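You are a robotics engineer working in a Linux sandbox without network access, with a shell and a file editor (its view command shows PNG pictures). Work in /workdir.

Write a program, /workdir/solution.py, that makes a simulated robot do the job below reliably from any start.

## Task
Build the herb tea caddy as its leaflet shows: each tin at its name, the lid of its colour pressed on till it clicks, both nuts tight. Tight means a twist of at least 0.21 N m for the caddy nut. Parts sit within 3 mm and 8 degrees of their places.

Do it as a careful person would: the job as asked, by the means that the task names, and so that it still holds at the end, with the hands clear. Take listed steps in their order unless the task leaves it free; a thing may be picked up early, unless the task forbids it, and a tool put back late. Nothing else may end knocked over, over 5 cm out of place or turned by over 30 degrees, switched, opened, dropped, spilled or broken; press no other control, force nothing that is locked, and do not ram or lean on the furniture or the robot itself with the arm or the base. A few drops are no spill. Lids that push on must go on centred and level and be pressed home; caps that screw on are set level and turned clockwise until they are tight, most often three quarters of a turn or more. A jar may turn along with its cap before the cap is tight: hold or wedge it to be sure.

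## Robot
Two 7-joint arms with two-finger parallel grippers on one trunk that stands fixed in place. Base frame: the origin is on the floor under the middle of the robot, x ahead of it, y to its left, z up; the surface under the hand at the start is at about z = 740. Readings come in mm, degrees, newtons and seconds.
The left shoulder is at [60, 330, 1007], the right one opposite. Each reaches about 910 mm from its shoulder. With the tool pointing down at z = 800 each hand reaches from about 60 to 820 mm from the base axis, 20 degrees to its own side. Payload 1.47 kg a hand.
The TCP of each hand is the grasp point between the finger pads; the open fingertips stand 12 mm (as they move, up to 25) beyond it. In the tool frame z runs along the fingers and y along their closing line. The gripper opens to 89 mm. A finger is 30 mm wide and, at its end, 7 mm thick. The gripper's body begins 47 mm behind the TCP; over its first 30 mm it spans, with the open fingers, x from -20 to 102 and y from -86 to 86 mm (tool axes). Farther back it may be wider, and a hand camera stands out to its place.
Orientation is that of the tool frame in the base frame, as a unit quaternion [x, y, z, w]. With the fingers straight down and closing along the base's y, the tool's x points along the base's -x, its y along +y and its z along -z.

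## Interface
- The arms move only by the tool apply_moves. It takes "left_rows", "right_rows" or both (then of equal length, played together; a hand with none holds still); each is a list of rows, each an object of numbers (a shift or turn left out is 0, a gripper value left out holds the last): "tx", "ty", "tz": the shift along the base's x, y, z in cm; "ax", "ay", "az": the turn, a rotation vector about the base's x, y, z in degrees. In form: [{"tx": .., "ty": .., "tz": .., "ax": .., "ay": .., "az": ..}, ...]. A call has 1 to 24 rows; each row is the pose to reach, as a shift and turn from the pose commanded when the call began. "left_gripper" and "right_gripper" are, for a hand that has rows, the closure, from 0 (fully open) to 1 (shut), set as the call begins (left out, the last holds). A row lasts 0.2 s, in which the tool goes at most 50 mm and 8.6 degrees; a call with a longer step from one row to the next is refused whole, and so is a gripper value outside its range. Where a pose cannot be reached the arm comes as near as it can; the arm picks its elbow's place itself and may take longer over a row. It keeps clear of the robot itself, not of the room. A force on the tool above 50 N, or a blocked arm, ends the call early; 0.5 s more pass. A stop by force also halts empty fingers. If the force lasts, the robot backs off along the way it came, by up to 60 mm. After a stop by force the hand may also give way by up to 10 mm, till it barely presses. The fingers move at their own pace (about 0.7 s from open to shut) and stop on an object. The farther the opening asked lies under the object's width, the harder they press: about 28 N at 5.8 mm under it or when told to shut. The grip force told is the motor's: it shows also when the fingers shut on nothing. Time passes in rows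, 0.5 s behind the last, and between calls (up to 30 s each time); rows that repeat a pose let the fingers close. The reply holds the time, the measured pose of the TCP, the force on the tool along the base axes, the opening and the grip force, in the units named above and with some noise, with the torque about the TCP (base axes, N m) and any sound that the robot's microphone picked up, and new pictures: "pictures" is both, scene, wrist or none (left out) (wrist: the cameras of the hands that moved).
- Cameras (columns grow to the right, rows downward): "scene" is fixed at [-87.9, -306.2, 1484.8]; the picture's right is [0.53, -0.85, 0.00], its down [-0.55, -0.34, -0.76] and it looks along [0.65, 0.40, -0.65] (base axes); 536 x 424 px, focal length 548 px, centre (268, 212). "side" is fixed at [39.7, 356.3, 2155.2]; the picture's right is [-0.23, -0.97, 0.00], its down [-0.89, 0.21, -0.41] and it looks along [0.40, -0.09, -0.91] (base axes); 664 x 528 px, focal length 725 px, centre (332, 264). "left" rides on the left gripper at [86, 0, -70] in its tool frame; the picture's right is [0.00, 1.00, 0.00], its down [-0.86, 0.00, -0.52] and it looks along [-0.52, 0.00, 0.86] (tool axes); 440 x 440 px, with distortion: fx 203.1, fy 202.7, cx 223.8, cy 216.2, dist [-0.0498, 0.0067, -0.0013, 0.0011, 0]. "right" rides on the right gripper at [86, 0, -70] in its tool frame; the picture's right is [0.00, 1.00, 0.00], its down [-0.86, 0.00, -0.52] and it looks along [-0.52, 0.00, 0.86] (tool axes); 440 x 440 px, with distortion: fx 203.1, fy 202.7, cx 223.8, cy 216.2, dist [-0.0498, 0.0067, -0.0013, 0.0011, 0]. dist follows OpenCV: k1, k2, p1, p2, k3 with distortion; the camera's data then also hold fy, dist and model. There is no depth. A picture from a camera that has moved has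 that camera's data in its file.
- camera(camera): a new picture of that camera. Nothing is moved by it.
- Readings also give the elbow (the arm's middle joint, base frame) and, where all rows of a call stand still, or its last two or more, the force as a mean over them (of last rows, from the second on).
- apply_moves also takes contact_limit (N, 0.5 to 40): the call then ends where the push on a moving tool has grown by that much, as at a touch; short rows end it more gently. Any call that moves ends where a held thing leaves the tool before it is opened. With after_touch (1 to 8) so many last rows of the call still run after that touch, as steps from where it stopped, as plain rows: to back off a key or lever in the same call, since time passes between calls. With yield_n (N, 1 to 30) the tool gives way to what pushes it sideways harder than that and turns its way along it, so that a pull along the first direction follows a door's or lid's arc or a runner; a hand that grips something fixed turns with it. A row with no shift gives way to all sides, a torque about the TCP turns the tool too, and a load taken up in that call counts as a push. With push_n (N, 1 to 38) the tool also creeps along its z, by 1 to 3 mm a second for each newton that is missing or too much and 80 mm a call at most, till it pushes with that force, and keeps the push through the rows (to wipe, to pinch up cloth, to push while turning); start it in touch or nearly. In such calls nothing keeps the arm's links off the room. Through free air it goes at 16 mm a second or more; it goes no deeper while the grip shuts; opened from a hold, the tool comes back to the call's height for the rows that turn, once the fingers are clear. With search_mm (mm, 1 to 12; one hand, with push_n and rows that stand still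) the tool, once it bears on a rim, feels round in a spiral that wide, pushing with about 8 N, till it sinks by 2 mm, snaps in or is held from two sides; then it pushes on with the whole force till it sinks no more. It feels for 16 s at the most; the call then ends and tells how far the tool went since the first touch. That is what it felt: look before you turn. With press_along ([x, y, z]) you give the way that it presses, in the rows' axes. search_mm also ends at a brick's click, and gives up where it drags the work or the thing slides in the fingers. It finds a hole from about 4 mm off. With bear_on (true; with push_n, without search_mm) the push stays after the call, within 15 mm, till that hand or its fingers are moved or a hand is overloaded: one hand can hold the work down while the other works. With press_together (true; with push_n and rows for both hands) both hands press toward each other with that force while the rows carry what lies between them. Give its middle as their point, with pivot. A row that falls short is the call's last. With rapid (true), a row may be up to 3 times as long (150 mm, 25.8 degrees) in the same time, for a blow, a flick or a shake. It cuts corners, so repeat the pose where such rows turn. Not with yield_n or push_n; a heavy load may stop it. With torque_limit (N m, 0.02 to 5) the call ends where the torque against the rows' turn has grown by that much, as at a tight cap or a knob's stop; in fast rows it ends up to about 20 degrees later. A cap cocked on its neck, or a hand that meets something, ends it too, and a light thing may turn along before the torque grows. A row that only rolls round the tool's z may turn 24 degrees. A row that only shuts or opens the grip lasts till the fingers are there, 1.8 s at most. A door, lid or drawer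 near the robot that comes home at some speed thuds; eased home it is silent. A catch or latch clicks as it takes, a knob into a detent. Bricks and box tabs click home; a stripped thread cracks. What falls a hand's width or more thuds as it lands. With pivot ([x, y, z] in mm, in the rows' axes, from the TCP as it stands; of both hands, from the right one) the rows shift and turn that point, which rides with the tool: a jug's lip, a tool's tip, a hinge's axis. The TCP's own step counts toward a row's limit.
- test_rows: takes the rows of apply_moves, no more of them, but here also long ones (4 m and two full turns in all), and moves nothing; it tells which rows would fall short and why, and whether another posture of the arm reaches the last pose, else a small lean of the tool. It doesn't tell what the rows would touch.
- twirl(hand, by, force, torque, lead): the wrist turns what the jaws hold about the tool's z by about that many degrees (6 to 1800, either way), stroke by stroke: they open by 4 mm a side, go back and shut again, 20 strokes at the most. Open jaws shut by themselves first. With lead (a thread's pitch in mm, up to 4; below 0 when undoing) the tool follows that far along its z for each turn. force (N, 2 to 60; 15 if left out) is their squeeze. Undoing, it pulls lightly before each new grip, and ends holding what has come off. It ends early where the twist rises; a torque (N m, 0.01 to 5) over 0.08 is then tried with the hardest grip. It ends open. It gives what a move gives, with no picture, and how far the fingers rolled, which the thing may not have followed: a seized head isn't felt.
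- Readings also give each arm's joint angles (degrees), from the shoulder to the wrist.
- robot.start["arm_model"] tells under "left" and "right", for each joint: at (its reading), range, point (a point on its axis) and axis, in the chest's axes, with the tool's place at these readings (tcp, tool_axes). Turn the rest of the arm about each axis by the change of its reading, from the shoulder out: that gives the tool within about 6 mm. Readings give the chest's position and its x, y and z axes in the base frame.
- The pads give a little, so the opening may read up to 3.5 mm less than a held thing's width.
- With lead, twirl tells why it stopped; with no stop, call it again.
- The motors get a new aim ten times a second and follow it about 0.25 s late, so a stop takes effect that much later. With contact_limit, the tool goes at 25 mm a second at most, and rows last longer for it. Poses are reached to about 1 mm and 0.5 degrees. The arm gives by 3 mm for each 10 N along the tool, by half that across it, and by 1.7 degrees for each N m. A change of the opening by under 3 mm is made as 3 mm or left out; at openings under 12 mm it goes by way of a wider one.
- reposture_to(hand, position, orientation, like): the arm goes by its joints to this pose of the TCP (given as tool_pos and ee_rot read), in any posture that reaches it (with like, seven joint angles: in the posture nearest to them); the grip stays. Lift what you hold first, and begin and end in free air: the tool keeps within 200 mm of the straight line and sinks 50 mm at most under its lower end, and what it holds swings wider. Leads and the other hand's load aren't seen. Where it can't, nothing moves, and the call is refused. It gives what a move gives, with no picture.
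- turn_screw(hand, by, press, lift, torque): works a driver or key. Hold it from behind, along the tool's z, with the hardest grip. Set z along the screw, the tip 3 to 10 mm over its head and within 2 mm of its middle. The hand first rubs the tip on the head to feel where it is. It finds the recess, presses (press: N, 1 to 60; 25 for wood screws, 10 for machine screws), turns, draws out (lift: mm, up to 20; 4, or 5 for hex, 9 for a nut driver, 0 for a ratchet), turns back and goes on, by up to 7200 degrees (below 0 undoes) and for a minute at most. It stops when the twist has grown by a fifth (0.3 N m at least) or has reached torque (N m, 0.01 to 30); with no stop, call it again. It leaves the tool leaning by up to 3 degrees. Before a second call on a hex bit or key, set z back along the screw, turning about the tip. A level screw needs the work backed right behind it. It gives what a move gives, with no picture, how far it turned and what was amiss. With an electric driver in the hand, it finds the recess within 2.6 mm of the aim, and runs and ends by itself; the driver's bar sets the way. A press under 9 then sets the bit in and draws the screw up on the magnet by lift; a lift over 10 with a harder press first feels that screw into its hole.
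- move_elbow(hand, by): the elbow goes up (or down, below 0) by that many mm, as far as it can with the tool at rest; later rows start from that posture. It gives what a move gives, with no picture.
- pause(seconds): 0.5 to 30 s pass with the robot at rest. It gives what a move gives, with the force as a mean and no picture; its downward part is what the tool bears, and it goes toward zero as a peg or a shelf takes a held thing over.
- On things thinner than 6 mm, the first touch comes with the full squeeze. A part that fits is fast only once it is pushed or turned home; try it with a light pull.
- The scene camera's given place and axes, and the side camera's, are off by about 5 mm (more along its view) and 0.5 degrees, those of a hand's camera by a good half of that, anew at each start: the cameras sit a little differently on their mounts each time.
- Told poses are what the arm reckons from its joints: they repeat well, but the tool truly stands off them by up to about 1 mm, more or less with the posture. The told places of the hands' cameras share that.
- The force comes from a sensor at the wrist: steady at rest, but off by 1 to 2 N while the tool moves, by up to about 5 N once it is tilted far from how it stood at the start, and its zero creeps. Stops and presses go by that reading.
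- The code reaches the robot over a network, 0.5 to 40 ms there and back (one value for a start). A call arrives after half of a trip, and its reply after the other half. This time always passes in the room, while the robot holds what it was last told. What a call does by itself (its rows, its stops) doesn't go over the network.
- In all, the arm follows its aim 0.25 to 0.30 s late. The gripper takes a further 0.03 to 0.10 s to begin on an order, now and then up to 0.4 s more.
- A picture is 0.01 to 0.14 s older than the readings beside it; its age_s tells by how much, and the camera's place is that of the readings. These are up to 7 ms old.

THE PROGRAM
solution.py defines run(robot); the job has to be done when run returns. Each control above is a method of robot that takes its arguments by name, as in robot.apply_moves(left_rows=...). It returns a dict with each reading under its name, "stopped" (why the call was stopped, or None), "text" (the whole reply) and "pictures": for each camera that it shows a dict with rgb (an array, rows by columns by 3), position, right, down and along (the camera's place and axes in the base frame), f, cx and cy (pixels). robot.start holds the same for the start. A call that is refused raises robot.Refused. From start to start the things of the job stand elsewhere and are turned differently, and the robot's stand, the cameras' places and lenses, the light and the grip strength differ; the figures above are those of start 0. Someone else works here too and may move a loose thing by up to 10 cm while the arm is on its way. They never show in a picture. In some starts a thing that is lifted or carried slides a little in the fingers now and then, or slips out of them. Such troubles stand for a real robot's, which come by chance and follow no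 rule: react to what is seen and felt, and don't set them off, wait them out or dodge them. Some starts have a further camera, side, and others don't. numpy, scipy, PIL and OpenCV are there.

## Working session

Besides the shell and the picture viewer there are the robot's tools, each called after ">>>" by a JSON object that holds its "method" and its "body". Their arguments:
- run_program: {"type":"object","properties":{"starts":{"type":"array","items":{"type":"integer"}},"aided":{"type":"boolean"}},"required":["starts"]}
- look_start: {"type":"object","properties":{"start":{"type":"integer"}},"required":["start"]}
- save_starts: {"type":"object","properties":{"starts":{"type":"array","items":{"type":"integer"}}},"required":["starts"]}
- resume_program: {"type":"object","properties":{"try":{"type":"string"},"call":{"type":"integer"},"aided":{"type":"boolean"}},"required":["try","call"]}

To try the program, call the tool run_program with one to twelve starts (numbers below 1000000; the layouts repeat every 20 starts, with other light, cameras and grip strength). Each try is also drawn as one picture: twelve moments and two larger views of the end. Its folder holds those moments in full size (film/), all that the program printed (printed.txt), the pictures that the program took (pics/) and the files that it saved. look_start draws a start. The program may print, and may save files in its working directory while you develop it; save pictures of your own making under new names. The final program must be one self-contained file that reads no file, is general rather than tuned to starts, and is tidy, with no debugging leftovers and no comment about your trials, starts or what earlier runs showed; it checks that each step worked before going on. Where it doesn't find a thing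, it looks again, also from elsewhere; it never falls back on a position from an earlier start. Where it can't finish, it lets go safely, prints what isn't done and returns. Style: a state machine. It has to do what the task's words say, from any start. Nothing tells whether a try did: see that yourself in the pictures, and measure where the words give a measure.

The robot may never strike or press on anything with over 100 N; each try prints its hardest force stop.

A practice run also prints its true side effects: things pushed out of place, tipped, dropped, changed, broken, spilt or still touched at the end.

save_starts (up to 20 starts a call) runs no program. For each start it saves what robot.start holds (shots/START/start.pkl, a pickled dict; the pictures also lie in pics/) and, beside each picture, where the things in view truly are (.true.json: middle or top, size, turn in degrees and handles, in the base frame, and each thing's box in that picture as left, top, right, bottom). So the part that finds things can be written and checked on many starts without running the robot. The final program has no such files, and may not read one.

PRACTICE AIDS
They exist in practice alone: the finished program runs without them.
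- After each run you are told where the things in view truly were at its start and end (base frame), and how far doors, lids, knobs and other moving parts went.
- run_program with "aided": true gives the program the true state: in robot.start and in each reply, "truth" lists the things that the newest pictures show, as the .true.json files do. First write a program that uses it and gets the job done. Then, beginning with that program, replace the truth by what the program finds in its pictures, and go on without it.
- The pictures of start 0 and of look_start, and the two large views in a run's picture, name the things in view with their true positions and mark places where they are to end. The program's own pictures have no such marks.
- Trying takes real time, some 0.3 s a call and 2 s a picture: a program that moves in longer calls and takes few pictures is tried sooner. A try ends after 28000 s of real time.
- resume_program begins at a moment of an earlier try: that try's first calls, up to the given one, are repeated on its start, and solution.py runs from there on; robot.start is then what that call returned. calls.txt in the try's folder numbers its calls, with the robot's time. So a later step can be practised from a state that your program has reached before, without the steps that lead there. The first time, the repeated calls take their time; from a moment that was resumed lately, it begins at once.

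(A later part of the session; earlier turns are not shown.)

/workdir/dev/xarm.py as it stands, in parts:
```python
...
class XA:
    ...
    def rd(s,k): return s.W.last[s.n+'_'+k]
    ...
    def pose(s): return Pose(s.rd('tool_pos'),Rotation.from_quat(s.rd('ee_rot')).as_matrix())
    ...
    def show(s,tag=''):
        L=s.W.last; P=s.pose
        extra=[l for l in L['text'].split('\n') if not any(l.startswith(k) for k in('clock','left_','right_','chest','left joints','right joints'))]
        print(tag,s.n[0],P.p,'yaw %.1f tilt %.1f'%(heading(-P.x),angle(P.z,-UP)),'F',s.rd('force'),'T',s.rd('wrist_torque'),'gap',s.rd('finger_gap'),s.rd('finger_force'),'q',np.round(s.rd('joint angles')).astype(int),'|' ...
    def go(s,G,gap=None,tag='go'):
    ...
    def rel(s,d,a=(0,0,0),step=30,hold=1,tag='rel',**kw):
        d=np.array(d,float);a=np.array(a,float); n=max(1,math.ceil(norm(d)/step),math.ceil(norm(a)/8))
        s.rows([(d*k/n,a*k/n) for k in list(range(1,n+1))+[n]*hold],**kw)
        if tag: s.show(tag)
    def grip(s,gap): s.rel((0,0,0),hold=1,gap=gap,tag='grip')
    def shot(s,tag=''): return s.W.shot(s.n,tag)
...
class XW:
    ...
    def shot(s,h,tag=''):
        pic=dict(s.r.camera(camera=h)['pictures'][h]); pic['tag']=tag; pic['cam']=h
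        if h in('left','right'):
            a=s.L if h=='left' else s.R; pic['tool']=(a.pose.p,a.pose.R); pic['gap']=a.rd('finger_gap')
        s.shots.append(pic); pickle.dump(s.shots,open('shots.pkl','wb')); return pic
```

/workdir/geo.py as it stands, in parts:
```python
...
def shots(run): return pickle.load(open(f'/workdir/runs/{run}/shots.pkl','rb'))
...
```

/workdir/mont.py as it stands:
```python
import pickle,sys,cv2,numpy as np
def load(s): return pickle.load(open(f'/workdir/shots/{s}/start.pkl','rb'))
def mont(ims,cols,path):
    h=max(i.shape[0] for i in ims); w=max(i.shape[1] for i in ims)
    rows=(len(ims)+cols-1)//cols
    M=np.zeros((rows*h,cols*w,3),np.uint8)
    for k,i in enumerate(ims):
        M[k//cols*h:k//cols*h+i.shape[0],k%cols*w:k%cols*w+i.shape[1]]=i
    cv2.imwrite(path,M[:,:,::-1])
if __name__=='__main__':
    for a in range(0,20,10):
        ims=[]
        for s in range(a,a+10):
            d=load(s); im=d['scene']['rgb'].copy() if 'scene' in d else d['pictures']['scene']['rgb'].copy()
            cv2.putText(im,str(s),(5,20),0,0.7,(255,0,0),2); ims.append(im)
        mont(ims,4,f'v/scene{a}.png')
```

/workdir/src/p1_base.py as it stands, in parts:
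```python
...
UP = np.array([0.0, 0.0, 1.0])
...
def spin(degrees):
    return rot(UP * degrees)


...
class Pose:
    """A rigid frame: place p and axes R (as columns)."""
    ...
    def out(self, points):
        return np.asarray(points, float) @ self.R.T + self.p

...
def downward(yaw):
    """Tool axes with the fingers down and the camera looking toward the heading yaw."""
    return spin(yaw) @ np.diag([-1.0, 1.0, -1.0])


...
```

View /workdir/v/a.png

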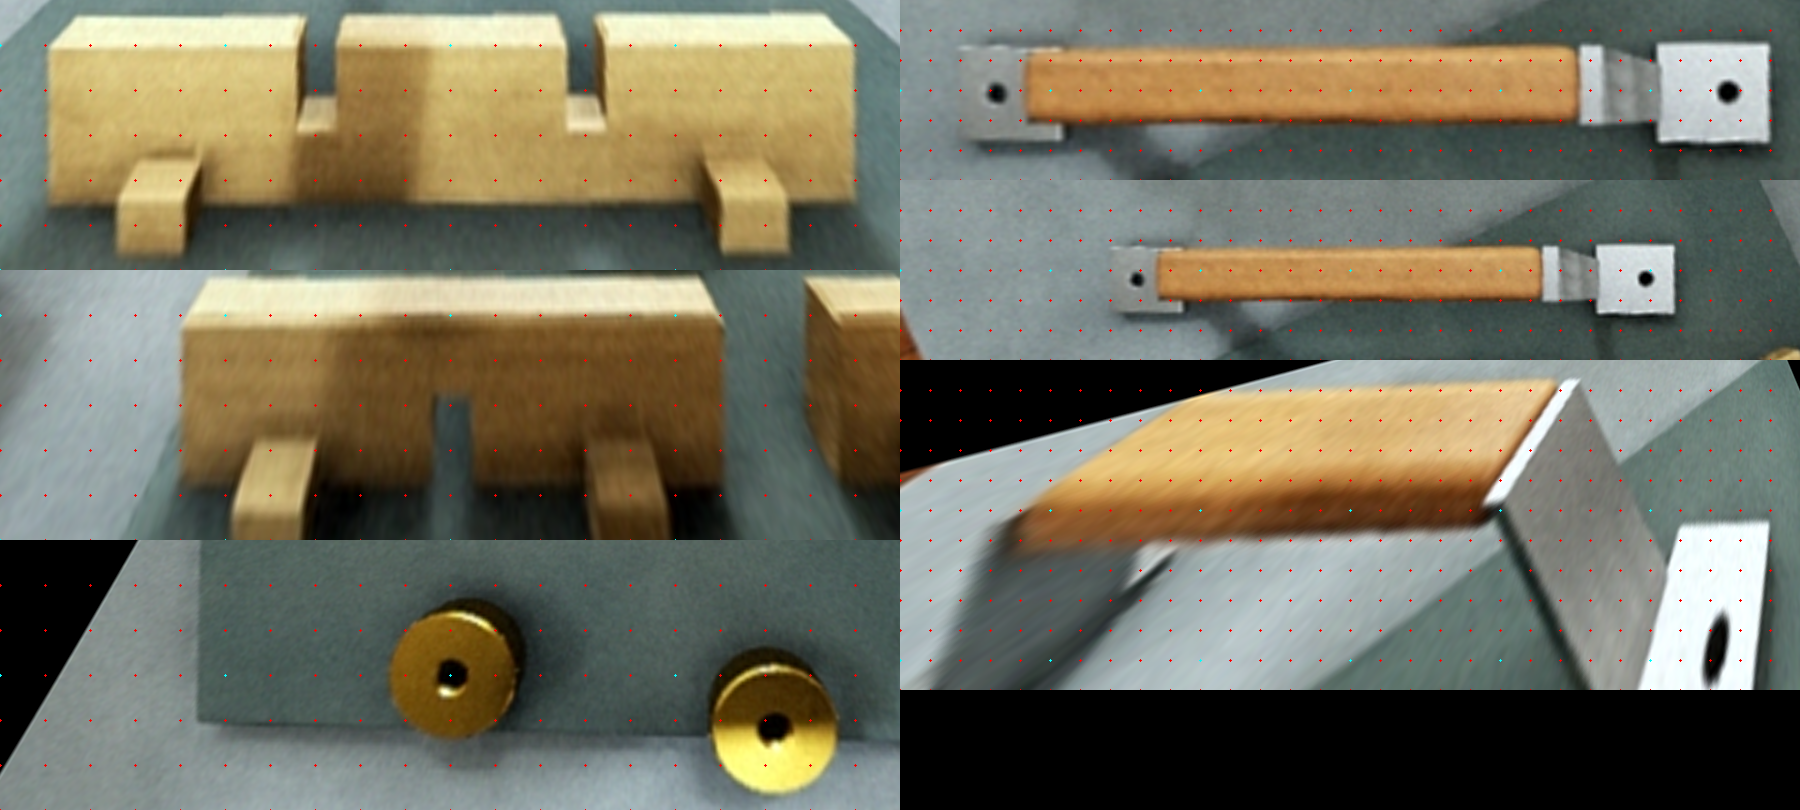

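```bash
cd /workdir; cat > dev/e4.py <<'E'
def run(robot):
    W=XW(robot); L,R=W.L,W.R
    R.go(Pose([350,-400,1050],downward(200)),tag='')
    L.go(Pose([546.8,522.8,900],downward(91.2)),gap=30,tag='')
    L.go(Pose([546.8,522.8,792],downward(91.2)))
    L.grip(0); L.shot('held')
    L.rel((0,0,15),step=5); L.rel((0,0,70))
    B=np.array([554.5,237.55,0]); yaw=198.4
    L.go(Pose(B+[0,0,880],downward(yaw)),tag='')
    L.go(Pose(B+[0,0,840],downward(yaw)));L.go(Pose(B+[0,0,840],downward(yaw))); L.shot('over')
    u=spin(yaw)[:,0]; v=spin(yaw)[:,1]
    for du,dv,dy in[(0,0,0),(0,.5,0),(0,1,0),(0,1.5,0),(0,-.5,0),(0,-1,0),(0,-1.5,0),(1,0,0),(-1,0,0),(2,0,0),(0,0,.5),(0,0,-.5)]:
        G=Pose(B+du*u+dv*v+[0,0,836],downward(yaw+dy)); L.go(G,tag=''); L.go(G,tag='')
        e=L.pose.p-G.p
        L.rel((0,0,-12),step=2,contact_limit=3,tag='try %s e=%s'%((du,dv,dy),np.array([e@u,e@v])))
        L.rel((0,0,836-L.pose.p[2]),tag='')
    L.shot('end')
E
cat src/p1_base.py dev/xarm.py dev/e4.py > solution.py
```

```text
(no output)
```

>>> {"method": "run_program", "body": {"starts": [0]}}

```text
start 0: the program ran to its end; ended at 75 s after 62 calls; force stops 0; side effects: caddy long is still touched; picture: runs/005_start0/film.png
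truly, at the start (base frame, mm): herb caddy box middle [554.0, 237.0, 774.0], turned 18.0 degrees; long divider middle [547.0, 523.0, 767.0], turned -89.0 degrees; cross divider middle [626.0, 596.0, 767.0], turned -89.0 degrees; cross divider middle [628.0, 452.0, 767.0], turned -89.0 degrees; chamomile tin middle [705.0, -182.0, 779.0], turned -90.0 degrees; mint tin middle [769.0, -91.0, 774.0], turned 3.0 degrees; horchata tin middle [695.0, -31.0, 779.0], turned 87.0 degrees; aniseed tin middle [620.0, -254.0, 770.0], turned -97.0 degrees; guayusa tin middle [623.0, -100.0, 779.0], turned -90.0 degrees; verbena tin middle [608.0, 13.0, 779.0], turned 14.0 degrees; caddy handle middle [751.0, 571.0, 786.0], turned -114.0 degrees; yellow tin lid middle [471.0, -243.0, 753.0], turned -107.0 degrees; green tin lid middle [465.0, -100.0, 756.0], turned -90.0 degrees; pink tin lid middle [465.0, -18.0, 756.0], turned -90.0 degrees; blue tin lid middle [543.0, -182.0, 756.0], turned -90.0 degrees; purple tin lid middle [543.0, -100.0, 756.0], turned -90.0 degrees
truly, at the end (base frame, mm): herb caddy box middle [554.0, 237.0, 774.0], turned 18.0 degrees; long divider middle [555.0, 237.0, 812.0], turned 18.0 degrees; cross divider middle [626.0, 596.0, 767.0], turned -89.0 degrees; cross divider middle [628.0, 452.0, 767.0], turned -89.0 degrees; chamomile tin middle [705.0, -182.0, 779.0], turned -90.0 degrees; mint tin middle [769.0, -91.0, 774.0], turned 3.0 degrees; horchata tin middle [695.0, -31.0, 779.0], turned 87.0 degrees; aniseed tin middle [620.0, -254.0, 770.0], turned -97.0 degrees; guayusa tin middle [623.0, -100.0, 779.0], turned -90.0 degrees; verbena tin middle [608.0, 13.0, 779.0], turned 14.0 degrees; caddy handle middle [751.0, 571.0, 786.0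], turned -114.0 degrees; yellow tin lid middle [471.0, -243.0, 753.0], turned -107.0 degrees; green tin lid middle [465.0, -100.0, 756.0], turned -90.0 degrees; pink tin lid middle [465.0, -18.0, 756.0], turned -90.0 degrees; blue tin lid middle [543.0, -182.0, 756.0], turned -90.0 degrees; purple tin lid middle [543.0, -100.0, 756.0], turned -90.0 degrees
aw -161.6 tilt 0.3 F [-0.1, 0.1, -0.5] T [-0.01, -0.01, 0.01] gap 8.1 28.0 q [ 76  50 -77 115  56  65  -8] stopped in row 4 (left hand): the force on the tool changed by as much as was asked; the commanded pose now lies on the row's line, as far along as the tool got
try (0, -0.5, 0) e=[-0.1  0.2] l [554.1 237.7 824.1] yaw -161.6 tilt 0.3 F [-0.1, -0.1, -0.3] T [-0.01, -0.02, 0.0] gap 8.1 27.4 q [ 76  50 -76 116  56  63  -8] 
try (0, -1, 0) e=[-0.5  0.6] l [554.9 238.5 832.4] yaw -161.5 tilt 0.4 F [-0.2, 0.2, -0.2] T [-0.03, 0.0, 0.01] gap 8.1 28.1 q [ 76  50 -77 115  55  64  -8] stopped in row 3 (left hand): the force on the tool changed by as much as was asked; the commanded pose now lies on the row's line, as far along as the tool got
try (0, -1.5, 0) e=[-0.2 -0.1] l [554.5 238.4 831.5] yaw -161.6 tilt 0.2 F [0.0, -0.4, 0.0] T [-0.02, -0.03, -0.03] gap 8.1 28.0 q [ 76  49 -77 115  55  64  -8] stopped in row 4 (left hand): the force on the tool changed by as much as was asked; the commanded pose now lies on the row's line, as far along as the tool got
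try (1, 0, 0) e=[ 0.2 -0. ] l [553.8 237.3 823.5] yaw -161.6 tilt 0.4 F [-0.1, 0.1, -0.4] T [0.01, 0.01, -0.01] gap 8.1 28.4 q [ 76  49 -76 116  56  62  -8] 
try (-1, 0, 0) e=[-0.1  0.2] l [555.3 237.3 832.6] yaw -161.6 tilt 0.3 F [-0.3, 0.1, -0.2] T [-0.02, 0.02, 0.01] gap 8.1 28.5 q [ 76  49 -76 115  54  64  -7] stopped in row 4 (left hand): the force on the tool changed by as much as was asked; the commanded pose now lies on the row's line, as far along as the tool got
try (2, 0, 0) e=[-0.2  0.3] l [553.5 236.6 832.5] yaw -161.6 tilt 0.2 F [0.9, 0.2, 0.5] T [-0.02, 0.03, 0.01] gap 8.1 28.2 q [ 76  48 -76 116  54  64  -7] stopped in row 4 (left hand): the force on the tool changed by as much as was asked; the commanded pose now lies on the row's line, as far along as the tool got
try (0, 0, 0.5) e=[ 0.7 -0.2] l [554.  237.3 831.3] yaw -161.2 tilt 0.2 F [0.0, -0.1, 0.3] T [-0.01, 0.0, -0.07] gap 8.1 28.2 q [ 76  48 -76 116  54  63  -6] stopped in row 5 (left hand): the force on the tool changed by as much as was asked; the commanded pose now lies on the row's line, as far along as the tool got
try (0, 0, -0.5) e=[0.6 0.6] l [554.3 237.2 830.3] yaw -162.1 tilt 0.5 F [-0.1, 0.6, -0.2] T [0.01, 0.01, 0.05] gap 8.1 28.2 q [ 76  48 -76 116  54  62  -8] stopped in row 5 (left hand): the force on the tool changed by as much as was asked; the commanded pose now lies on the row's line, as far along as the tool got
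```

```bash
cd /workdir; sed -E 's/stopped in row ([0-9]+).*/STOP \1/; s/ q \[[^]]*\]//' runs/005_start0/printed.txt | head -13; python3 -c "
from geo import *
S=shots('005_start0'); mont([cv2.resize(p['rgb'],None,fx=1.5,fy=1.5,interpolation=cv2.INTER_CUBIC) for p in S[:2]],2,'v/a.png')"
```

```text
go err 0.5 l [546.7 523.1 792.4] yaw 91.1 tilt 0.0 F [-0.1, 0.2, 0.2] T [-0.03, -0.02, 0.01] gap 30.0 0.1 
grip l [546.7 523.1 792.5] yaw 91.1 tilt 0.0 F [0.1, 0.2, 0.0] T [0.02, -0.01, -0.01] gap 8.1 27.6 
rel l [546.8 522.5 808. ] yaw 91.1 tilt 0.0 F [0.0, 0.2, -0.4] T [-0.03, 0.0, 0.01] gap 8.1 27.8 
rel l [546.4 523.2 877.8] yaw 91.1 tilt 0.0 F [-0.1, 0.3, -0.3] T [-0.06, -0.02, 0.0] gap 8.1 27.4 
go err 0.7 l [555.  238.1 840. ] yaw -161.5 tilt 0.2 F [-0.1, 0.0, -0.3] T [-0.01, -0.01, 0.01] gap 8.1 28.3 
go err 0.6 l [554.2 237.3 839.6] yaw -161.6 tilt 0.2 F [-0.2, -0.3, -0.3] T [0.03, 0.0, 0.01] gap 8.1 27.7 
try (0, 0, 0) e=[ 0.5 -0.3] l [554.3 237.5 823.9] yaw -161.6 tilt 0.2 F [-0.2, 0.1, -0.4] T [-0.02, -0.03, 0.0] gap 8.1 28.1 
try (0, 0.5, 0) e=[ 0.8 -0.4] l [554.1 237.2 823.5] yaw -161.6 tilt 0.3 F [-0.1, 0.5, 0.0] T [-0.02, 0.03, -0.03] gap 8.1 28.4 
try (0, 1, 0) e=[-0.7  0.1] l [554.9 237.5 829.8] yaw -161.6 tilt 0.3 F [-0.2, 0.3, -0.3] T [0.01, 0.03, -0.03] gap 8.1 27.6 STOP 5
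try (0, 1.5, 0) e=[-0.2 -0.6] l [555.  236.7 832.2] yaw -161.6 tilt 0.3 F [-0.1, 0.1, -0.5] T [-0.01, -0.01, 0.01] gap 8.1 28.0 STOP 4
try (0, -0.5, 0) e=[-0.1  0.2] l [554.1 237.7 824.1] yaw -161.6 tilt 0.3 F [-0.1, -0.1, -0.3] T [-0.01, -0.02, 0.0] gap 8.1 27.4 
try (0, -1, 0) e=[-0.5  0.6] l [554.9 238.5 832.4] yaw -161.5 tilt 0.4 F [-0.2, 0.2, -0.2] T [-0.03, 0.0, 0.01] gap 8.1 28.1 STOP 3
try (0, -1.5, 0) e=[-0.2 -0.1] l [554.5 238.4 831.5] yaw -161.6 tilt 0.2 F [0.0, -0.4, 0.0] T [-0.02, -0.03, -0.03] gap 8.1 28.0 STOP 4
```

View /workdir/v/a.png

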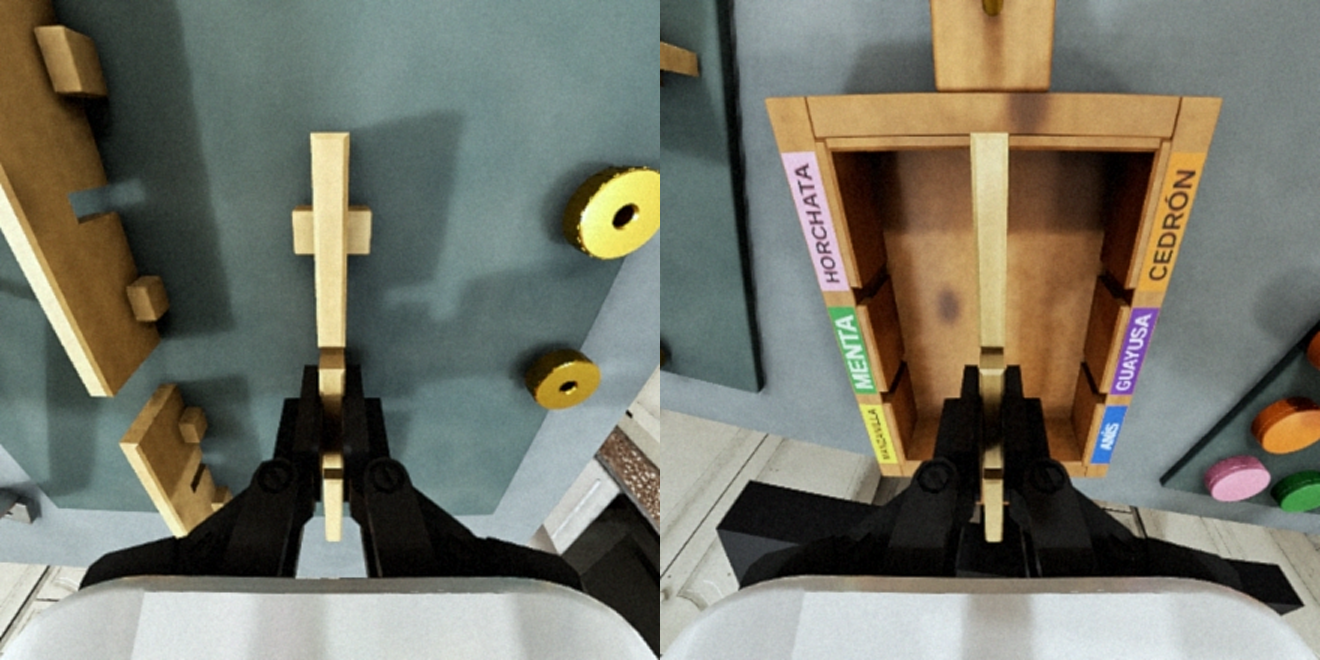

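```bash
cd /workdir; python3 - <<'E'
s=open('dev/xarm.py').read()
s=s.replace("'|'.join(extra)[:400])","'|'.join(extra).replace('the force on the tool changed by as much as was asked; the commanded pose now lies on the row\\'s line, as far along as the tool got','TOUCH')[:300])").replace(",'q',np.round(s.rd('joint angles')).astype(int)","")
open('dev/xarm.py','w').write(s)
E
cat > dev/e4.py <<'E'
def run(robot):
    W=XW(robot); L,R=W.L,W.R
    B=np.array([554.3,237.5,0]); yaw=198.4
    u=spin(yaw)[:,0]; v=spin(yaw)[:,1]
    for mode in ('wig','search'):
      for du,dv,dy in[(0,1.2,0),(1.3,0,0),(0,0,.6),(1,-1,-.5),(-1,1,.4)]:
        G=Pose(B+du*u+dv*v+[0,0,837],downward(yaw+dy)); L.go(G,tag=''); L.go(G,tag='')
        L.rel((0,0,-12),step=2,contact_limit=3,tag='try %s'%((du,dv,dy),))
        if W.last['stopped']:
            t=W.last['clock']
            if mode=='search': L.rel((0,0,0),push_n=5,search_mm=3,tag='  search')
            else:
                rows=[]
                for k in range(1,25):
                    a=min(1,k/12)*(k<24); rows.append((u*1.5*a*math.sin(k*.45)+v*1.6*a*math.sin(k*1.1),UP*.7*a*math.sin(k*.75)))
                L.rows(rows,push_n=3); L.show('  wig')
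            print('   took',W.last['clock']-t)
        L.rel((0,0,840-L.pose.p[2]),step=8,tag='')
      L.shot('end')
E
cat src/p1_base.py dev/xarm.py dev/e4.py > solution.py; head -14 runs/005_start0/calls.txt | tr '\n' ';'
```

```text
1 5.2 s apply_moves;2 6.3 s apply_moves;3 9.9 s apply_moves;4 11.2 s apply_moves;5 12.6 s apply_moves;6 12.6 s camera;7 13.9 s apply_moves;8 15.2 s apply_moves;9 20.3 s apply_moves;10 21.6 s apply_moves;11 22.5 s apply_moves;12 23.4 s apply_moves;13 23.4 s camera;14 24.4 s apply_moves;
```

>>> {"method": "resume_program", "body": {"try": "005_start0", "call": 11}}

```text
start 0: the program ran to its end; ended at 151 s after 51 calls; force stops 0; side effects: caddy long is still touched; picture: runs/006_start0/film.png
truly, at the start (base frame, mm): herb caddy box middle [554.0, 237.0, 774.0], turned 18.0 degrees; long divider middle [547.0, 523.0, 767.0], turned -89.0 degrees; cross divider middle [626.0, 596.0, 767.0], turned -89.0 degrees; cross divider middle [628.0, 452.0, 767.0], turned -89.0 degrees; chamomile tin middle [705.0, -182.0, 779.0], turned -90.0 degrees; mint tin middle [769.0, -91.0, 774.0], turned 3.0 degrees; horchata tin middle [695.0, -31.0, 779.0], turned 87.0 degrees; aniseed tin middle [620.0, -254.0, 770.0], turned -97.0 degrees; guayusa tin middle [623.0, -100.0, 779.0], turned -90.0 degrees; verbena tin middle [608.0, 13.0, 779.0], turned 14.0 degrees; caddy handle middle [751.0, 571.0, 786.0], turned -114.0 degrees; yellow tin lid middle [471.0, -243.0, 753.0], turned -107.0 degrees; green tin lid middle [465.0, -100.0, 756.0], turned -90.0 degrees; pink tin lid middle [465.0, -18.0, 756.0], turned -90.0 degrees; blue tin lid middle [543.0, -182.0, 756.0], turned -90.0 degrees; purple tin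 lid middle [543.0, -100.0, 756.0], turned -90.0 degrees
truly, at the end (base frame, mm): herb caddy box middle [549.0, 236.0, 774.0], turned 18.0 degrees; long divider middle [555.0, 237.0, 818.0], turned 19.0 degrees; cross divider middle [626.0, 596.0, 767.0], turned -89.0 degrees; cross divider middle [628.0, 452.0, 767.0], turned -89.0 degrees; chamomile tin middle [705.0, -182.0, 779.0], turned -90.0 degrees; mint tin middle [769.0, -91.0, 774.0], turned 3.0 degrees; horchata tin middle [695.0, -31.0, 779.0], turned 87.0 degrees; aniseed tin middle [620.0, -254.0, 770.0], turned -97.0 degrees; guayusa tin middle [623.0, -100.0, 779.0], turned -90.0 degrees; verbena tin middle [608.0, 13.0, 779.0], turned 14.0 degrees; caddy handle middle [751.0, 571.0, 786.0], turned -114.0 degrees; yellow tin lid middle [471.0, -243.0, 753.0], turned -107.0 degrees; green tin lid middle [465.0, -100.0, 756.0], turned -90.0 degrees; pink tin lid middle [465.0, -18.0, 756.0], turned -90.0 degrees; blue tin lid middle [543.0, -182.0, 756.0], turned -90.0 degrees; purple tin lid middle [543.0, -100.0, 756.0], turned -90.0 degrees
.2] yaw -161.2 tilt 0.1 F [-0.3, -0.1, 0.2] T [-0.01, -0.01, -0.03] gap 8.1 28.2 stopped in row 5 (left hand): TOUCH
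  wig l [554.5 237.7 824.9] yaw -161.4 tilt 0.1 F [0.9, 0.8, -0.1] T [0.01, -0.03, -0.25] gap 8.1 28.0 
   took 5.300000000000004
try (1, -1, -0.5) l [553.1 238.1 831.4] yaw -162.1 tilt 0.2 F [2.5, 0.6, -0.9] T [0.02, -0.13, 0.05] gap 8.1 28.0 stopped in row 5 (left hand): TOUCH
  wig l [553.1 237.8 819. ] yaw -162.1 tilt 0.3 F [3.0, -1.1, 0.1] T [-0.05, -0.06, 0.15] gap 8.1 27.8 
   took 5.299999999999997
try (-1, 1, 0.4) l [555.5 236.9 833.2] yaw -161.4 tilt 0.1 F [-0.4, 0.2, 0.4] T [0.0, -0.04, 0.03] gap 8.1 27.9 stopped in row 4 (left hand): TOUCH
  wig l [555.  237.4 828.2] yaw -161.6 tilt 0.2 F [-1.6, 2.0, 0.8] T [0.04, 0.1, -0.22] gap 8.1 28.2 
   took 5.299999999999997
try (0, 1.2, 0) l [555.  236.1 832.5] yaw -161.7 tilt 0.2 F [-0.4, 0.4, 0.3] T [0.0, -0.02, 0.04] gap 8.1 28.1 stopped in row 4 (left hand): TOUCH
  search l [554.  237.4 795.2] yaw -162.1 tilt 0.3 F [-0.5, 0.3, 1.2] T [-0.06, 0.1, 0.02] gap 8.1 28.2 the left tool went since the first touch: [-1.0, 1.2, -37.0]|stopped in row 2 (left hand): it sank and bears again, or is held from two sides; the commanded pose is now the measured one
   took 6.1000000000000085
try (1.3, 0, 0) l [553.1 237.8 832. ] yaw -161.5 tilt 0.5 F [2.2, 1.2, -0.9] T [0.04, -0.14, -0.03] gap 8.1 28.0 stopped in row 5 (left hand): TOUCH
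  search l [550.8 235.5 794.5] yaw -161.5 tilt 0.9 F [4.7, -1.6, 1.8] T [-0.07, 0.1, 0.71] gap 8.5 27.4 the left tool went since the first touch: [-2.6, -1.5, -0.7]
   took 24.5
try (0, 0, 0.6) l [555.2 237.8 830.3] yaw -160.7 tilt 0.5 F [-0.3, 0.1, 1.0] T [0.01, -0.12, 0.0] gap 8.1 27.6 stopped in row 5 (left hand): TOUCH
  search l [553.5 236.7 816.6] yaw -159.8 tilt 8.4 F [-0.1, -0.1, -0.1] T [0.03, -0.05, -0.01] gap 8.1 27.9 the left tool went since the first touch: [-1.6, -0.8, -13.5]|stopped in row 2 (left hand): it sank and bears again, or is held from two sides; the commanded pose is now the measured one
   took 6.0
try (1, -1, -0.5) l [553.5 238.  828.6] yaw -162.1 tilt 0.2 F [-0.1, 0.3, 0.6] T [-0.03, -0.07, 0.0] gap 8.1 27.9 stopped in row 6 (left hand): TOUCH
  search l [556.5 235.5 811.9] yaw -161.5 tilt 0.8 F [0.2, 1.4, 3.4] T [-0.02, -0.08, 0.2] gap 8.1 28.0 the left tool went since the first touch: [3.2, -2.0, -15.9]
   took 17.10000000000001
try (-1, 1, 0.4) l [555.3 236.3 824.4] yaw -161.4 tilt 0.0 F [0.1, 0.0, -0.3] T [0.0, 0.02, 0.0] gap 8.1 28.4
```

```bash
cd /workdir; cat runs/006*/printed.txt | cut -c1-330 | head -16
```

```text
try (0, 1.2, 0) l [554.8 236.9 832. ] yaw -161.6 tilt 0.4 F [-0.5, 0.6, 0.4] T [0.0, 0.08, -0.06] gap 8.1 28.4 stopped in row 5 (left hand): TOUCH
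  wig l [554.7 236.9 824.5] yaw -161.8 tilt 0.3 F [-2.2, 1.9, 1.3] T [0.09, 0.04, 0.02] gap 8.1 27.6 
   took 5.300000000000001
try (1.3, 0, 0) l [553.6 237.  832.1] yaw -161.8 tilt 0.3 F [0.1, -0.1, -0.3] T [0.02, 0.01, 0.0] gap 8.1 27.8 stopped in row 5 (left hand): TOUCH
  wig l [553.4 237.6 815.3] yaw -161.9 tilt 0.3 F [2.6, 0.5, 0.2] T [-0.01, -0.02, 0.05] gap 8.1 28.2 
   took 5.399999999999999
try (0, 0, 0.6) l [554.6 237.3 831.2] yaw -161.2 tilt 0.1 F [-0.3, -0.1, 0.2] T [-0.01, -0.01, -0.03] gap 8.1 28.2 stopped in row 5 (left hand): TOUCH
  wig l [554.5 237.7 824.9] yaw -161.4 tilt 0.1 F [0.9, 0.8, -0.1] T [0.01, -0.03, -0.25] gap 8.1 28.0 
   took 5.300000000000004
try (1, -1, -0.5) l [553.1 238.1 831.4] yaw -162.1 tilt 0.2 F [2.5, 0.6, -0.9] T [0.02, -0.13, 0.05] gap 8.1 28.0 stopped in row 5 (left hand): TOUCH
  wig l [553.1 237.8 819. ] yaw -162.1 tilt 0.3 F [3.0, -1.1, 0.1] T [-0.05, -0.06, 0.15] gap 8.1 27.8 
   took 5.299999999999997
try (-1, 1, 0.4) l [555.5 236.9 833.2] yaw -161.4 tilt 0.1 F [-0.4, 0.2, 0.4] T [0.0, -0.04, 0.03] gap 8.1 27.9 stopped in row 4 (left hand): TOUCH
  wig l [555.  237.4 828.2] yaw -161.6 tilt 0.2 F [-1.6, 2.0, 0.8] T [0.04, 0.1, -0.22] gap 8.1 28.2 
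   took 5.299999999999997
try (0, 1.2, 0) l [555.  236.1 832.5] yaw -161.7 tilt 0.2 F [-0.4, 0.4, 0.3] T [0.0, -0.02, 0.04] gap 8.1 28.1 stopped in row 4 (left hand): TOUCH
```

```bash
cd /workdir; cat >> dev/xarm.py <<'E'
def truth(W,name,cam='left'):
    r=W.r.camera(camera=cam); pic=dict(r['pictures'][cam]); pic['tag']=name; pic['cam']=cam
    if cam in('left','right'):
        a=W.L if cam=='left' else W.R; pic['tool']=(a.pose.p,a.pose.R); pic['gap']=a.rd('finger_gap')
    pic['truth']=r.get('truth'); W.shots.append(pic); pickle.dump(W.shots,open('shots.pkl','wb'))
    T=r['truth']; T=T['things'] if isinstance(T,dict) else T
    return [t for t in T if t['name']==name]
def wig(L,amp=1.2,yw=.6,n=3):
    P=L.pose; rows=[]
    for k in range(1,25):
        a=min(1,k/12)*(k<24); rows.append((P.x*amp*a*math.sin(k*.45)+P.y*amp*a*math.sin(k*1.1),UP*yw*a*math.sin(k*.75)))
    L.rows(rows,push_n=n); L.show('  wig')
def seat(L,z,lim=4,amp=1.2,yw=.6):
    for it in range(4):
        L.rel((0,0,z-2-L.pose.p[2]),step=4,contact_limit=lim,tag='  down')
        if L.pose.p[2]<z+1.5: break
        wig(L,amp,yw)
E
cat > dev/e5.py <<'E'
def run(robot):
    W=XW(robot); L,R=W.L,W.R
    def box():
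        t=truth(W,'herb caddy box')[0]; print('box',t['centre'],t['yaw']); return Pose(np.array(t['centre'])*[1,1,0]+[.3,.5,0],spin(t['yaw']+.3))
    B=Pose([554.3,237.5,0],spin(18.4))
    L.go(Pose(B.p+[0,0,837],downward(198.4)),tag=''); seat(L,795); L.grip(20); L.rel((0,0,70),tag='')
    for c,u in(([628,452],30),([626.4,596],-30)):
        L.go(Pose(c+[870],downward(91.2)),gap=26,tag=''); L.go(Pose(c+[796],downward(91.2))); L.grip(0); L.rel((0,0,80),step=20,tag='')
        L.go(Pose(B.out([u,0,876]),downward(108.4)),tag=''); B=box()
        L.go(Pose(B.out([u,0,842]),downward(108.4)),tag=''); L.shot('cross'); seat(L,799); L.grip(20); L.rel((0,0,70),tag='')
    for c,u in(([608,13],60),([623,-100],0)):
        L.go(Pose(c+[900],downward(153)),gap=66,tag=''); L.go(Pose(c+[812],downward(153))); L.shot('tin'); L.grip(0); L.rel((0,0,90),step=20,tag='')
        L.go(Pose(B.out([u,-30,900]),downward(153)),tag=''); B=box()
        L.go(Pose(B.out([u,-30,860]),downward(153)),tag=''); L.shot('tin'); seat(L,815); L.grip(51); L.rel((0,0,70),tag='')
    for c,u,name,off in(([543,-18],60,'verbena tin',0),([543,-100],0,'guayusa tin',1.5)):
        L.go(Pose(c+[900],downward(153)),gap=66,tag=''); L.go(Pose(c+[775],downward(153))); L.grip(0); L.shot('lid'); L.rel((0,0,100),step=20,tag='')
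        L.go(Pose(B.out([u,-30,870]),downward(153)),tag=''); t=truth(W,name)[0]; print(t)
        L.go(Pose([t['centre'][0]+.3+off,t['centre'][1]+.5,843],downward(153)),tag=''); L.shot('lid')
        L.rel((0,0,-22),step=2,contact_limit=4,tag='  down')
        for n in(5,10,20,30,38):
            L.rel((0,0,0),hold=6,push_n=n,tag='  push %d'%n)
            if 'click' in W.last['text']: print(W.last.keys()); break
        L.grip(54); L.rel((0,0,60),tag=''); L.shot('lid')
E
cat src/p1_base.py dev/xarm.py dev/e5.py > solution.py
```

```text
(no output)
```

>>> {"method": "resume_program", "body": {"try": "005_start0", "call": 11, "aided": true}}

```text
start 0: the program ran to its end; ended at 196 s after 100 calls; force stops 0; side effects: none; picture: runs/007_start0/film.png
truly, at the start (base frame, mm): herb caddy box middle [554.0, 237.0, 774.0], turned 18.0 degrees; long divider middle [547.0, 523.0, 767.0], turned -89.0 degrees; cross divider middle [626.0, 596.0, 767.0], turned -89.0 degrees; cross divider middle [628.0, 452.0, 767.0], turned -89.0 degrees; chamomile tin middle [705.0, -182.0, 779.0], turned -90.0 degrees; mint tin middle [769.0, -91.0, 774.0], turned 3.0 degrees; horchata tin middle [695.0, -31.0, 779.0], turned 87.0 degrees; aniseed tin middle [620.0, -254.0, 770.0], turned -97.0 degrees; guayusa tin middle [623.0, -100.0, 779.0], turned -90.0 degrees; verbena tin middle [608.0, 13.0, 779.0], turned 14.0 degrees; caddy handle middle [751.0, 571.0, 786.0], turned -114.0 degrees; yellow tin lid middle [471.0, -243.0, 753.0], turned -107.0 degrees; green tin lid middle [465.0, -100.0, 756.0], turned -90.0 degrees; pink tin lid middle [465.0, -18.0, 756.0], turned -90.0 degrees; blue tin lid middle [543.0, -182.0, 756.0], turned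 -90.0 degrees; purple tin lid middle [543.0, -100.0, 756.0], turned -90.0 degrees
truly, at the end (base frame, mm): herb caddy box middle [554.0, 237.0, 774.0], turned 18.0 degrees; long divider middle [555.0, 238.0, 770.0], turned 18.0 degrees; cross divider middle [526.0, 228.0, 770.0], turned -72.0 degrees; cross divider middle [583.0, 247.0, 771.0], turned -72.0 degrees; chamomile tin middle [705.0, -182.0, 779.0], turned -90.0 degrees; mint tin middle [769.0, -91.0, 774.0], turned 3.0 degrees; horchata tin middle [695.0, -31.0, 779.0], turned 87.0 degrees; aniseed tin middle [620.0, -254.0, 770.0], turned -97.0 degrees; guayusa tin middle [567.0, 209.0, 782.0], turned -90.0 degrees; verbena tin middle [623.0, 229.0, 782.0], turned 9.0 degrees; caddy handle middle [751.0, 571.0, 786.0], turned -114.0 degrees; yellow tin lid middle [471.0, -243.0, 753.0], turned -106.0 degrees; green tin lid middle [465.0, -100.0, 756.0], turned -90.0 degrees; pink tin lid middle [465.0, -18.0, 756.0], turned -90.0 degrees; blue tin lid middle [543.0, -182.0, 756.0], turned -90.0 degrees; purple tin lid middle [567.0, 208.0, 812.0], turned -89.0 degrees
8.0
  down l [564.3 208.9 815.5] yaw 152.9 tilt 0.0 F [-0.1, -0.1, 0.0] T [-0.03, -0.01, 0.01] gap 45.6 27.7 stopped in row 13 (left hand): TOUCH
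grip l [564.1 209.5 815.3] yaw 152.9 tilt 0.0 F [-0.2, 0.1, -0.1] T [-0.02, -0.04, 0.0] gap 51.2 0.0 
go err 1.1 l [543.7 -17.3 775.4] yaw 153.3 tilt 0.2 F [0.2, 0.2, -0.2] T [-0.02, 0.02, 0.01] gap 66.4 0.1 
grip l [543.7 -17.4 775.6] yaw 153.3 tilt 0.2 F [-0.1, 0.3, -0.2] T [-0.04, -0.02, 0.0] gap 49.1 27.2 
{'name': 'verbena tin', 'centre': [621.0, 228.0, 782.0], 'size': [46.0, 46.0, 60.0], 'yaw': 14.0, 'tilt': 0, 'foot_top_z': [752.0, 812.0]}
  down l [621.5 227.4 837.8] yaw 152.7 tilt 0.4 F [0.1, 0.1, -0.1] T [-0.02, 0.01, 0.0] gap 49.1 27.4 stopped in row 5 (left hand): TOUCH
  push 5 l [622.4 227.9 836.7] yaw 152.7 tilt 0.3 F [-1.5, -0.1, 5.1] T [0.0, 0.01, 0.01] gap 49.1 27.8 
  push 10 l [622.9 228.2 831.6] yaw 152.8 tilt 0.3 F [-1.3, 0.8, 9.6] T [0.02, 0.17, -0.01] gap 49.1 27.4 
  push 20 l [624.2 227.8 826.2] yaw 152.8 tilt 0.4 F [-2.0, 0.7, 16.5] T [0.04, 0.21, 0.0] gap 49.1 27.6 
  push 30 l [625.8 227.6 813.1] yaw 152.8 tilt 0.9 F [-5.0, 0.1, 29.8] T [-0.23, 0.23, -0.01] gap 48.8 27.1 
  push 38 l [627.2 228.1 813.1] yaw 152.8 tilt 1.4 F [-5.9, 1.4, 34.8] T [-0.37, 0.22, 0.01] gap 48.8 27.0 
grip l [627.2 228.5 813.1] yaw 152.8 tilt 1.3 F [-0.1, 0.1, 0.0] T [-0.02, -0.01, -0.01] gap 53.6 0.0 
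go err 0.9 l [543.4 -99.3 774.7] yaw 153.2 tilt 0.5 F [-0.1, 0.3, 0.1] T [-0.06, -0.01, 0.0] gap 65.7 0.0 
grip l [543.2 -99.7 775.3] yaw 153.2 tilt 0.5 F [0.0, 0.2, 0.0] T [-0.04, -0.02, 0.0] gap 49.1 27.8 
{'name': 'guayusa tin', 'centre': [564.0, 209.0, 782.0], 'size': [46.0, 46.0, 60.0], 'yaw': -90.0, 'tilt': 0, 'foot_top_z': [752.0, 812.0]}
  down l [566.1 209.1 832.7] yaw 152.8 tilt 0.1 F [0.0, 0.2, 0.2] T [-0.05, 0.01, 0.0] gap 49.1 27.9 stopped in row 7 (left hand): TOUCH
  push 5 l [567.1 208.8 831.5] yaw 152.8 tilt 0.3 F [-1.5, -0.1, 6.2] T [-0.08, 0.02, -0.01] gap 49.1 27.8 
  push 10 l [567.1 208.8 831.2] yaw 152.8 tilt 0.3 F [-2.1, 0.3, 9.7] T [-0.14, -0.01, 0.0] gap 49.1 28.0 
  push 20 l [568.2 208.  827.1] yaw 152.9 tilt 0.5 F [-5.8, 0.0, 19.3] T [0.01, 0.05, 0.07] gap 49.1 28.2 
  push 30 l [568.6 207.9 825.9] yaw 152.9 tilt 1.3 F [-10.3, -0.4, 30.1] T [0.3, -0.2, 0.09] gap 49.1 28.5 
  push 38 l [568.9 207.9 825.4] yaw 153.2 tilt 1.5 F [-14.9, -0.5, 37.6] T [0.35, -0.26, 0.18] gap 49.1 27.1 
grip l [566.8 208.  826.1] yaw 153.2 tilt 1.4 F [-2.5, -0.1, 0.4] T [-0.03, 0.04, 0.05] gap 53.6 0.1
```

```bash
cd /workdir; cat runs/007*/printed.txt | cut -c1-230 | head -32
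```

```text
  down l [554.6 237.5 795.4] yaw -161.6 tilt 0.2 F [0.0, 0.1, -0.1] T [-0.02, 0.0, 0.01] gap 8.1 28.0 stopped in row 13 (left hand): TOUCH
grip l [554.6 237.5 795.4] yaw -161.6 tilt 0.2 F [0.1, 0.1, 0.2] T [-0.02, 0.02, 0.0] gap 20.0 0.1 
go err 0.9 l [627.7 452.4 795.3] yaw 91.2 tilt 0.3 F [-0.1, 0.1, 0.3] T [-0.03, -0.01, 0.0] gap 26.0 0.0 
grip l [627.8 452.4 796.2] yaw 91.2 tilt 0.3 F [0.1, 0.0, 0.1] T [-0.01, 0.01, 0.0] gap 8.1 27.6 
box [554.0, 237.0, 774.0] 18.0
  down l [582.9 247.5 814. ] yaw 108.3 tilt 0.2 F [-0.6, 0.2, 0.5] T [-0.03, 0.01, -0.01] gap 8.1 28.0 stopped in row 10 (left hand): TOUCH
  wig l [582.7 247.2 814. ] yaw 108.4 tilt 0.1 F [-0.7, 0.3, 2.8] T [-0.01, -0.02, 0.0] gap 8.1 28.3 
  down l [582.6 247.2 814. ] yaw 108.4 tilt 0.2 F [0.2, 0.4, 0.5] T [0.02, -0.04, -0.04] gap 8.1 28.2 stopped in row 2 (left hand): TOUCH
  wig l [582.7 247.5 814. ] yaw 108.6 tilt 0.0 F [0.5, -0.1, 0.5] T [0.0, 0.01, 0.0] gap 8.1 27.9 
  down l [582.6 247.4 814. ] yaw 108.6 tilt 0.0 F [0.0, 0.1, 0.4] T [0.0, 0.02, 0.0] gap 8.1 27.8 stopped in row 2 (left hand): TOUCH
  wig l [582.8 247.4 814. ] yaw 108.6 tilt 0.1 F [-0.9, 0.2, 3.1] T [-0.01, 0.02, 0.0] gap 8.1 27.9 
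  down l [582.5 247.6 814. ] yaw 108.4 tilt 0.1 F [-0.1, 0.1, 0.8] T [-0.01, 0.0, 0.01] gap 8.1 28.2 stopped in row 2 (left hand): TOUCH
  wig l [583.  247.1 814. ] yaw 108.6 tilt 0.0 F [-0.1, 0.5, 2.7] T [-0.05, 0.02, -0.04] gap 8.1 27.9 
grip l [582.6 246.6 814.4] yaw 108.6 tilt 0.1 F [-1.7, 0.0, 3.8] T [-0.05, 0.02, 0.0] gap 20.4 0.1 
go err 0.6 l [626.3 596.6 796. ] yaw 91.2 tilt 0.3 F [0.0, 0.2, 0.1] T [-0.04, 0.0, 0.01] gap 26.4 0.0 
grip l [626.2 596.6 796. ] yaw 91.2 tilt 0.3 F [-0.2, 0.2, 0.1] T [-0.03, 0.03, 0.0] gap 8.1 27.9 
box [554.0, 237.0, 774.0] 18.0
  down l [526.3 228.4 814. ] yaw 108.4 tilt 0.4 F [-0.2, 0.3, 0.4] T [-0.03, 0.0, 0.01] gap 8.1 27.8 stopped in row 9 (left hand): TOUCH
  wig l [525.9 228.1 814. ] yaw 108.3 tilt 0.3 F [-0.2, 0.3, 2.8] T [-0.04, 0.01, 0.04] gap 8.1 28.0 
  down l [525.8 227.9 814. ] yaw 108.3 tilt 0.3 F [0.0, 0.4, 1.2] T [-0.04, -0.01, 0.05] gap 8.1 28.3 stopped in row 2 (left hand): TOUCH
  wig l [526.1 227.7 814. ] yaw 108.6 tilt 0.3 F [0.7, 0.5, 0.8] T [-0.01, -0.01, -0.05] gap 8.1 27.8 
  down l [526.1 227.7 814. ] yaw 108.6 tilt 0.3 F [0.2, 0.5, 0.5] T [-0.04, -0.02, -0.05] gap 8.1 27.5 stopped in row 2 (left hand): TOUCH
  wig l [526.  227.9 814. ] yaw 108.2 tilt 0.2 F [0.0, 0.1, 1.0] T [-0.01, -0.04, 0.0] gap 8.1 28.2 
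  down l [526.  227.8 814. ] yaw 108.3 tilt 0.2 F [-0.4, 0.2, 0.8] T [-0.04, -0.03, 0.01] gap 8.1 27.9 stopped in row 2 (left hand): TOUCH
  wig l [525.9 228.2 814. ] yaw 108.2 tilt 0.4 F [0.5, 0.5, 0.6] T [-0.02, 0.0, 0.03] gap 8.1 28.0 
grip l [525.9 228.1 814.3] yaw 108.2 tilt 0.4 F [-0.2, -0.4, 0.9] T [-0.03, -0.02, 0.0] gap 20.4 0.0 
go err 1.0 l [607.9  13.4 812.9] yaw 153.1 tilt 0.0 F [-0.1, 0.2, 0.0] T [-0.02, -0.01, 0.0] gap 66.4 0.1 
grip l [607.9  13.4 813. ] yaw 153.1 tilt 0.1 F [-0.2, 0.2, 0.1] T [-0.03, -0.01, 0.0] gap 45.6 27.1 
box [554.0, 237.0, 774.0] 18.0
  down l [620.8 228.5 815.9] yaw 152.9 tilt 0.2 F [0.0, -0.1, 0.4] T [0.01, 0.02, 0.0] gap 45.6 27.0 stopped in row 13 (left hand): TOUCH
grip l [620.8 228.5 815.8] yaw 152.9 tilt 0.2 F [0.0, 0.0, 0.0] T [0.0, 0.0, 0.0] gap 50.4 0.0 
go err 1.2 l [ 622.2 -100.4  812.8] yaw 152.7 tilt 0.1 F [0.0, 0.2, 0.1] T [-0.04, 0.0, 0.01] gap 66.4 0.0 
```

```bash
cd /workdir; python3 -c "
from geo import *
S=shots('007_start0'); print([(i,p['tag']) for i,p in enumerate(S)])
mont([cv2.resize(S[i]['rgb'][60:380,60:380],None,fx=1.6,fy=1.6,interpolation=cv2.INTER_CUBIC) for i in (9,10,12,13,16,17)],3,'v/a.png')"
```

```text
[(0, 'herb caddy box'), (1, 'cross'), (2, 'herb caddy box'), (3, 'cross'), (4, 'tin'), (5, 'herb caddy box'), (6, 'tin'), (7, 'tin'), (8, 'herb caddy box'), (9, 'tin'), (10, 'lid'), (11, 'verbena tin'), (12, 'lid'), (13, 'lid'), (14, 'lid'), (15, 'guayusa tin'), (16, 'lid'), (17, 'lid')]
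```

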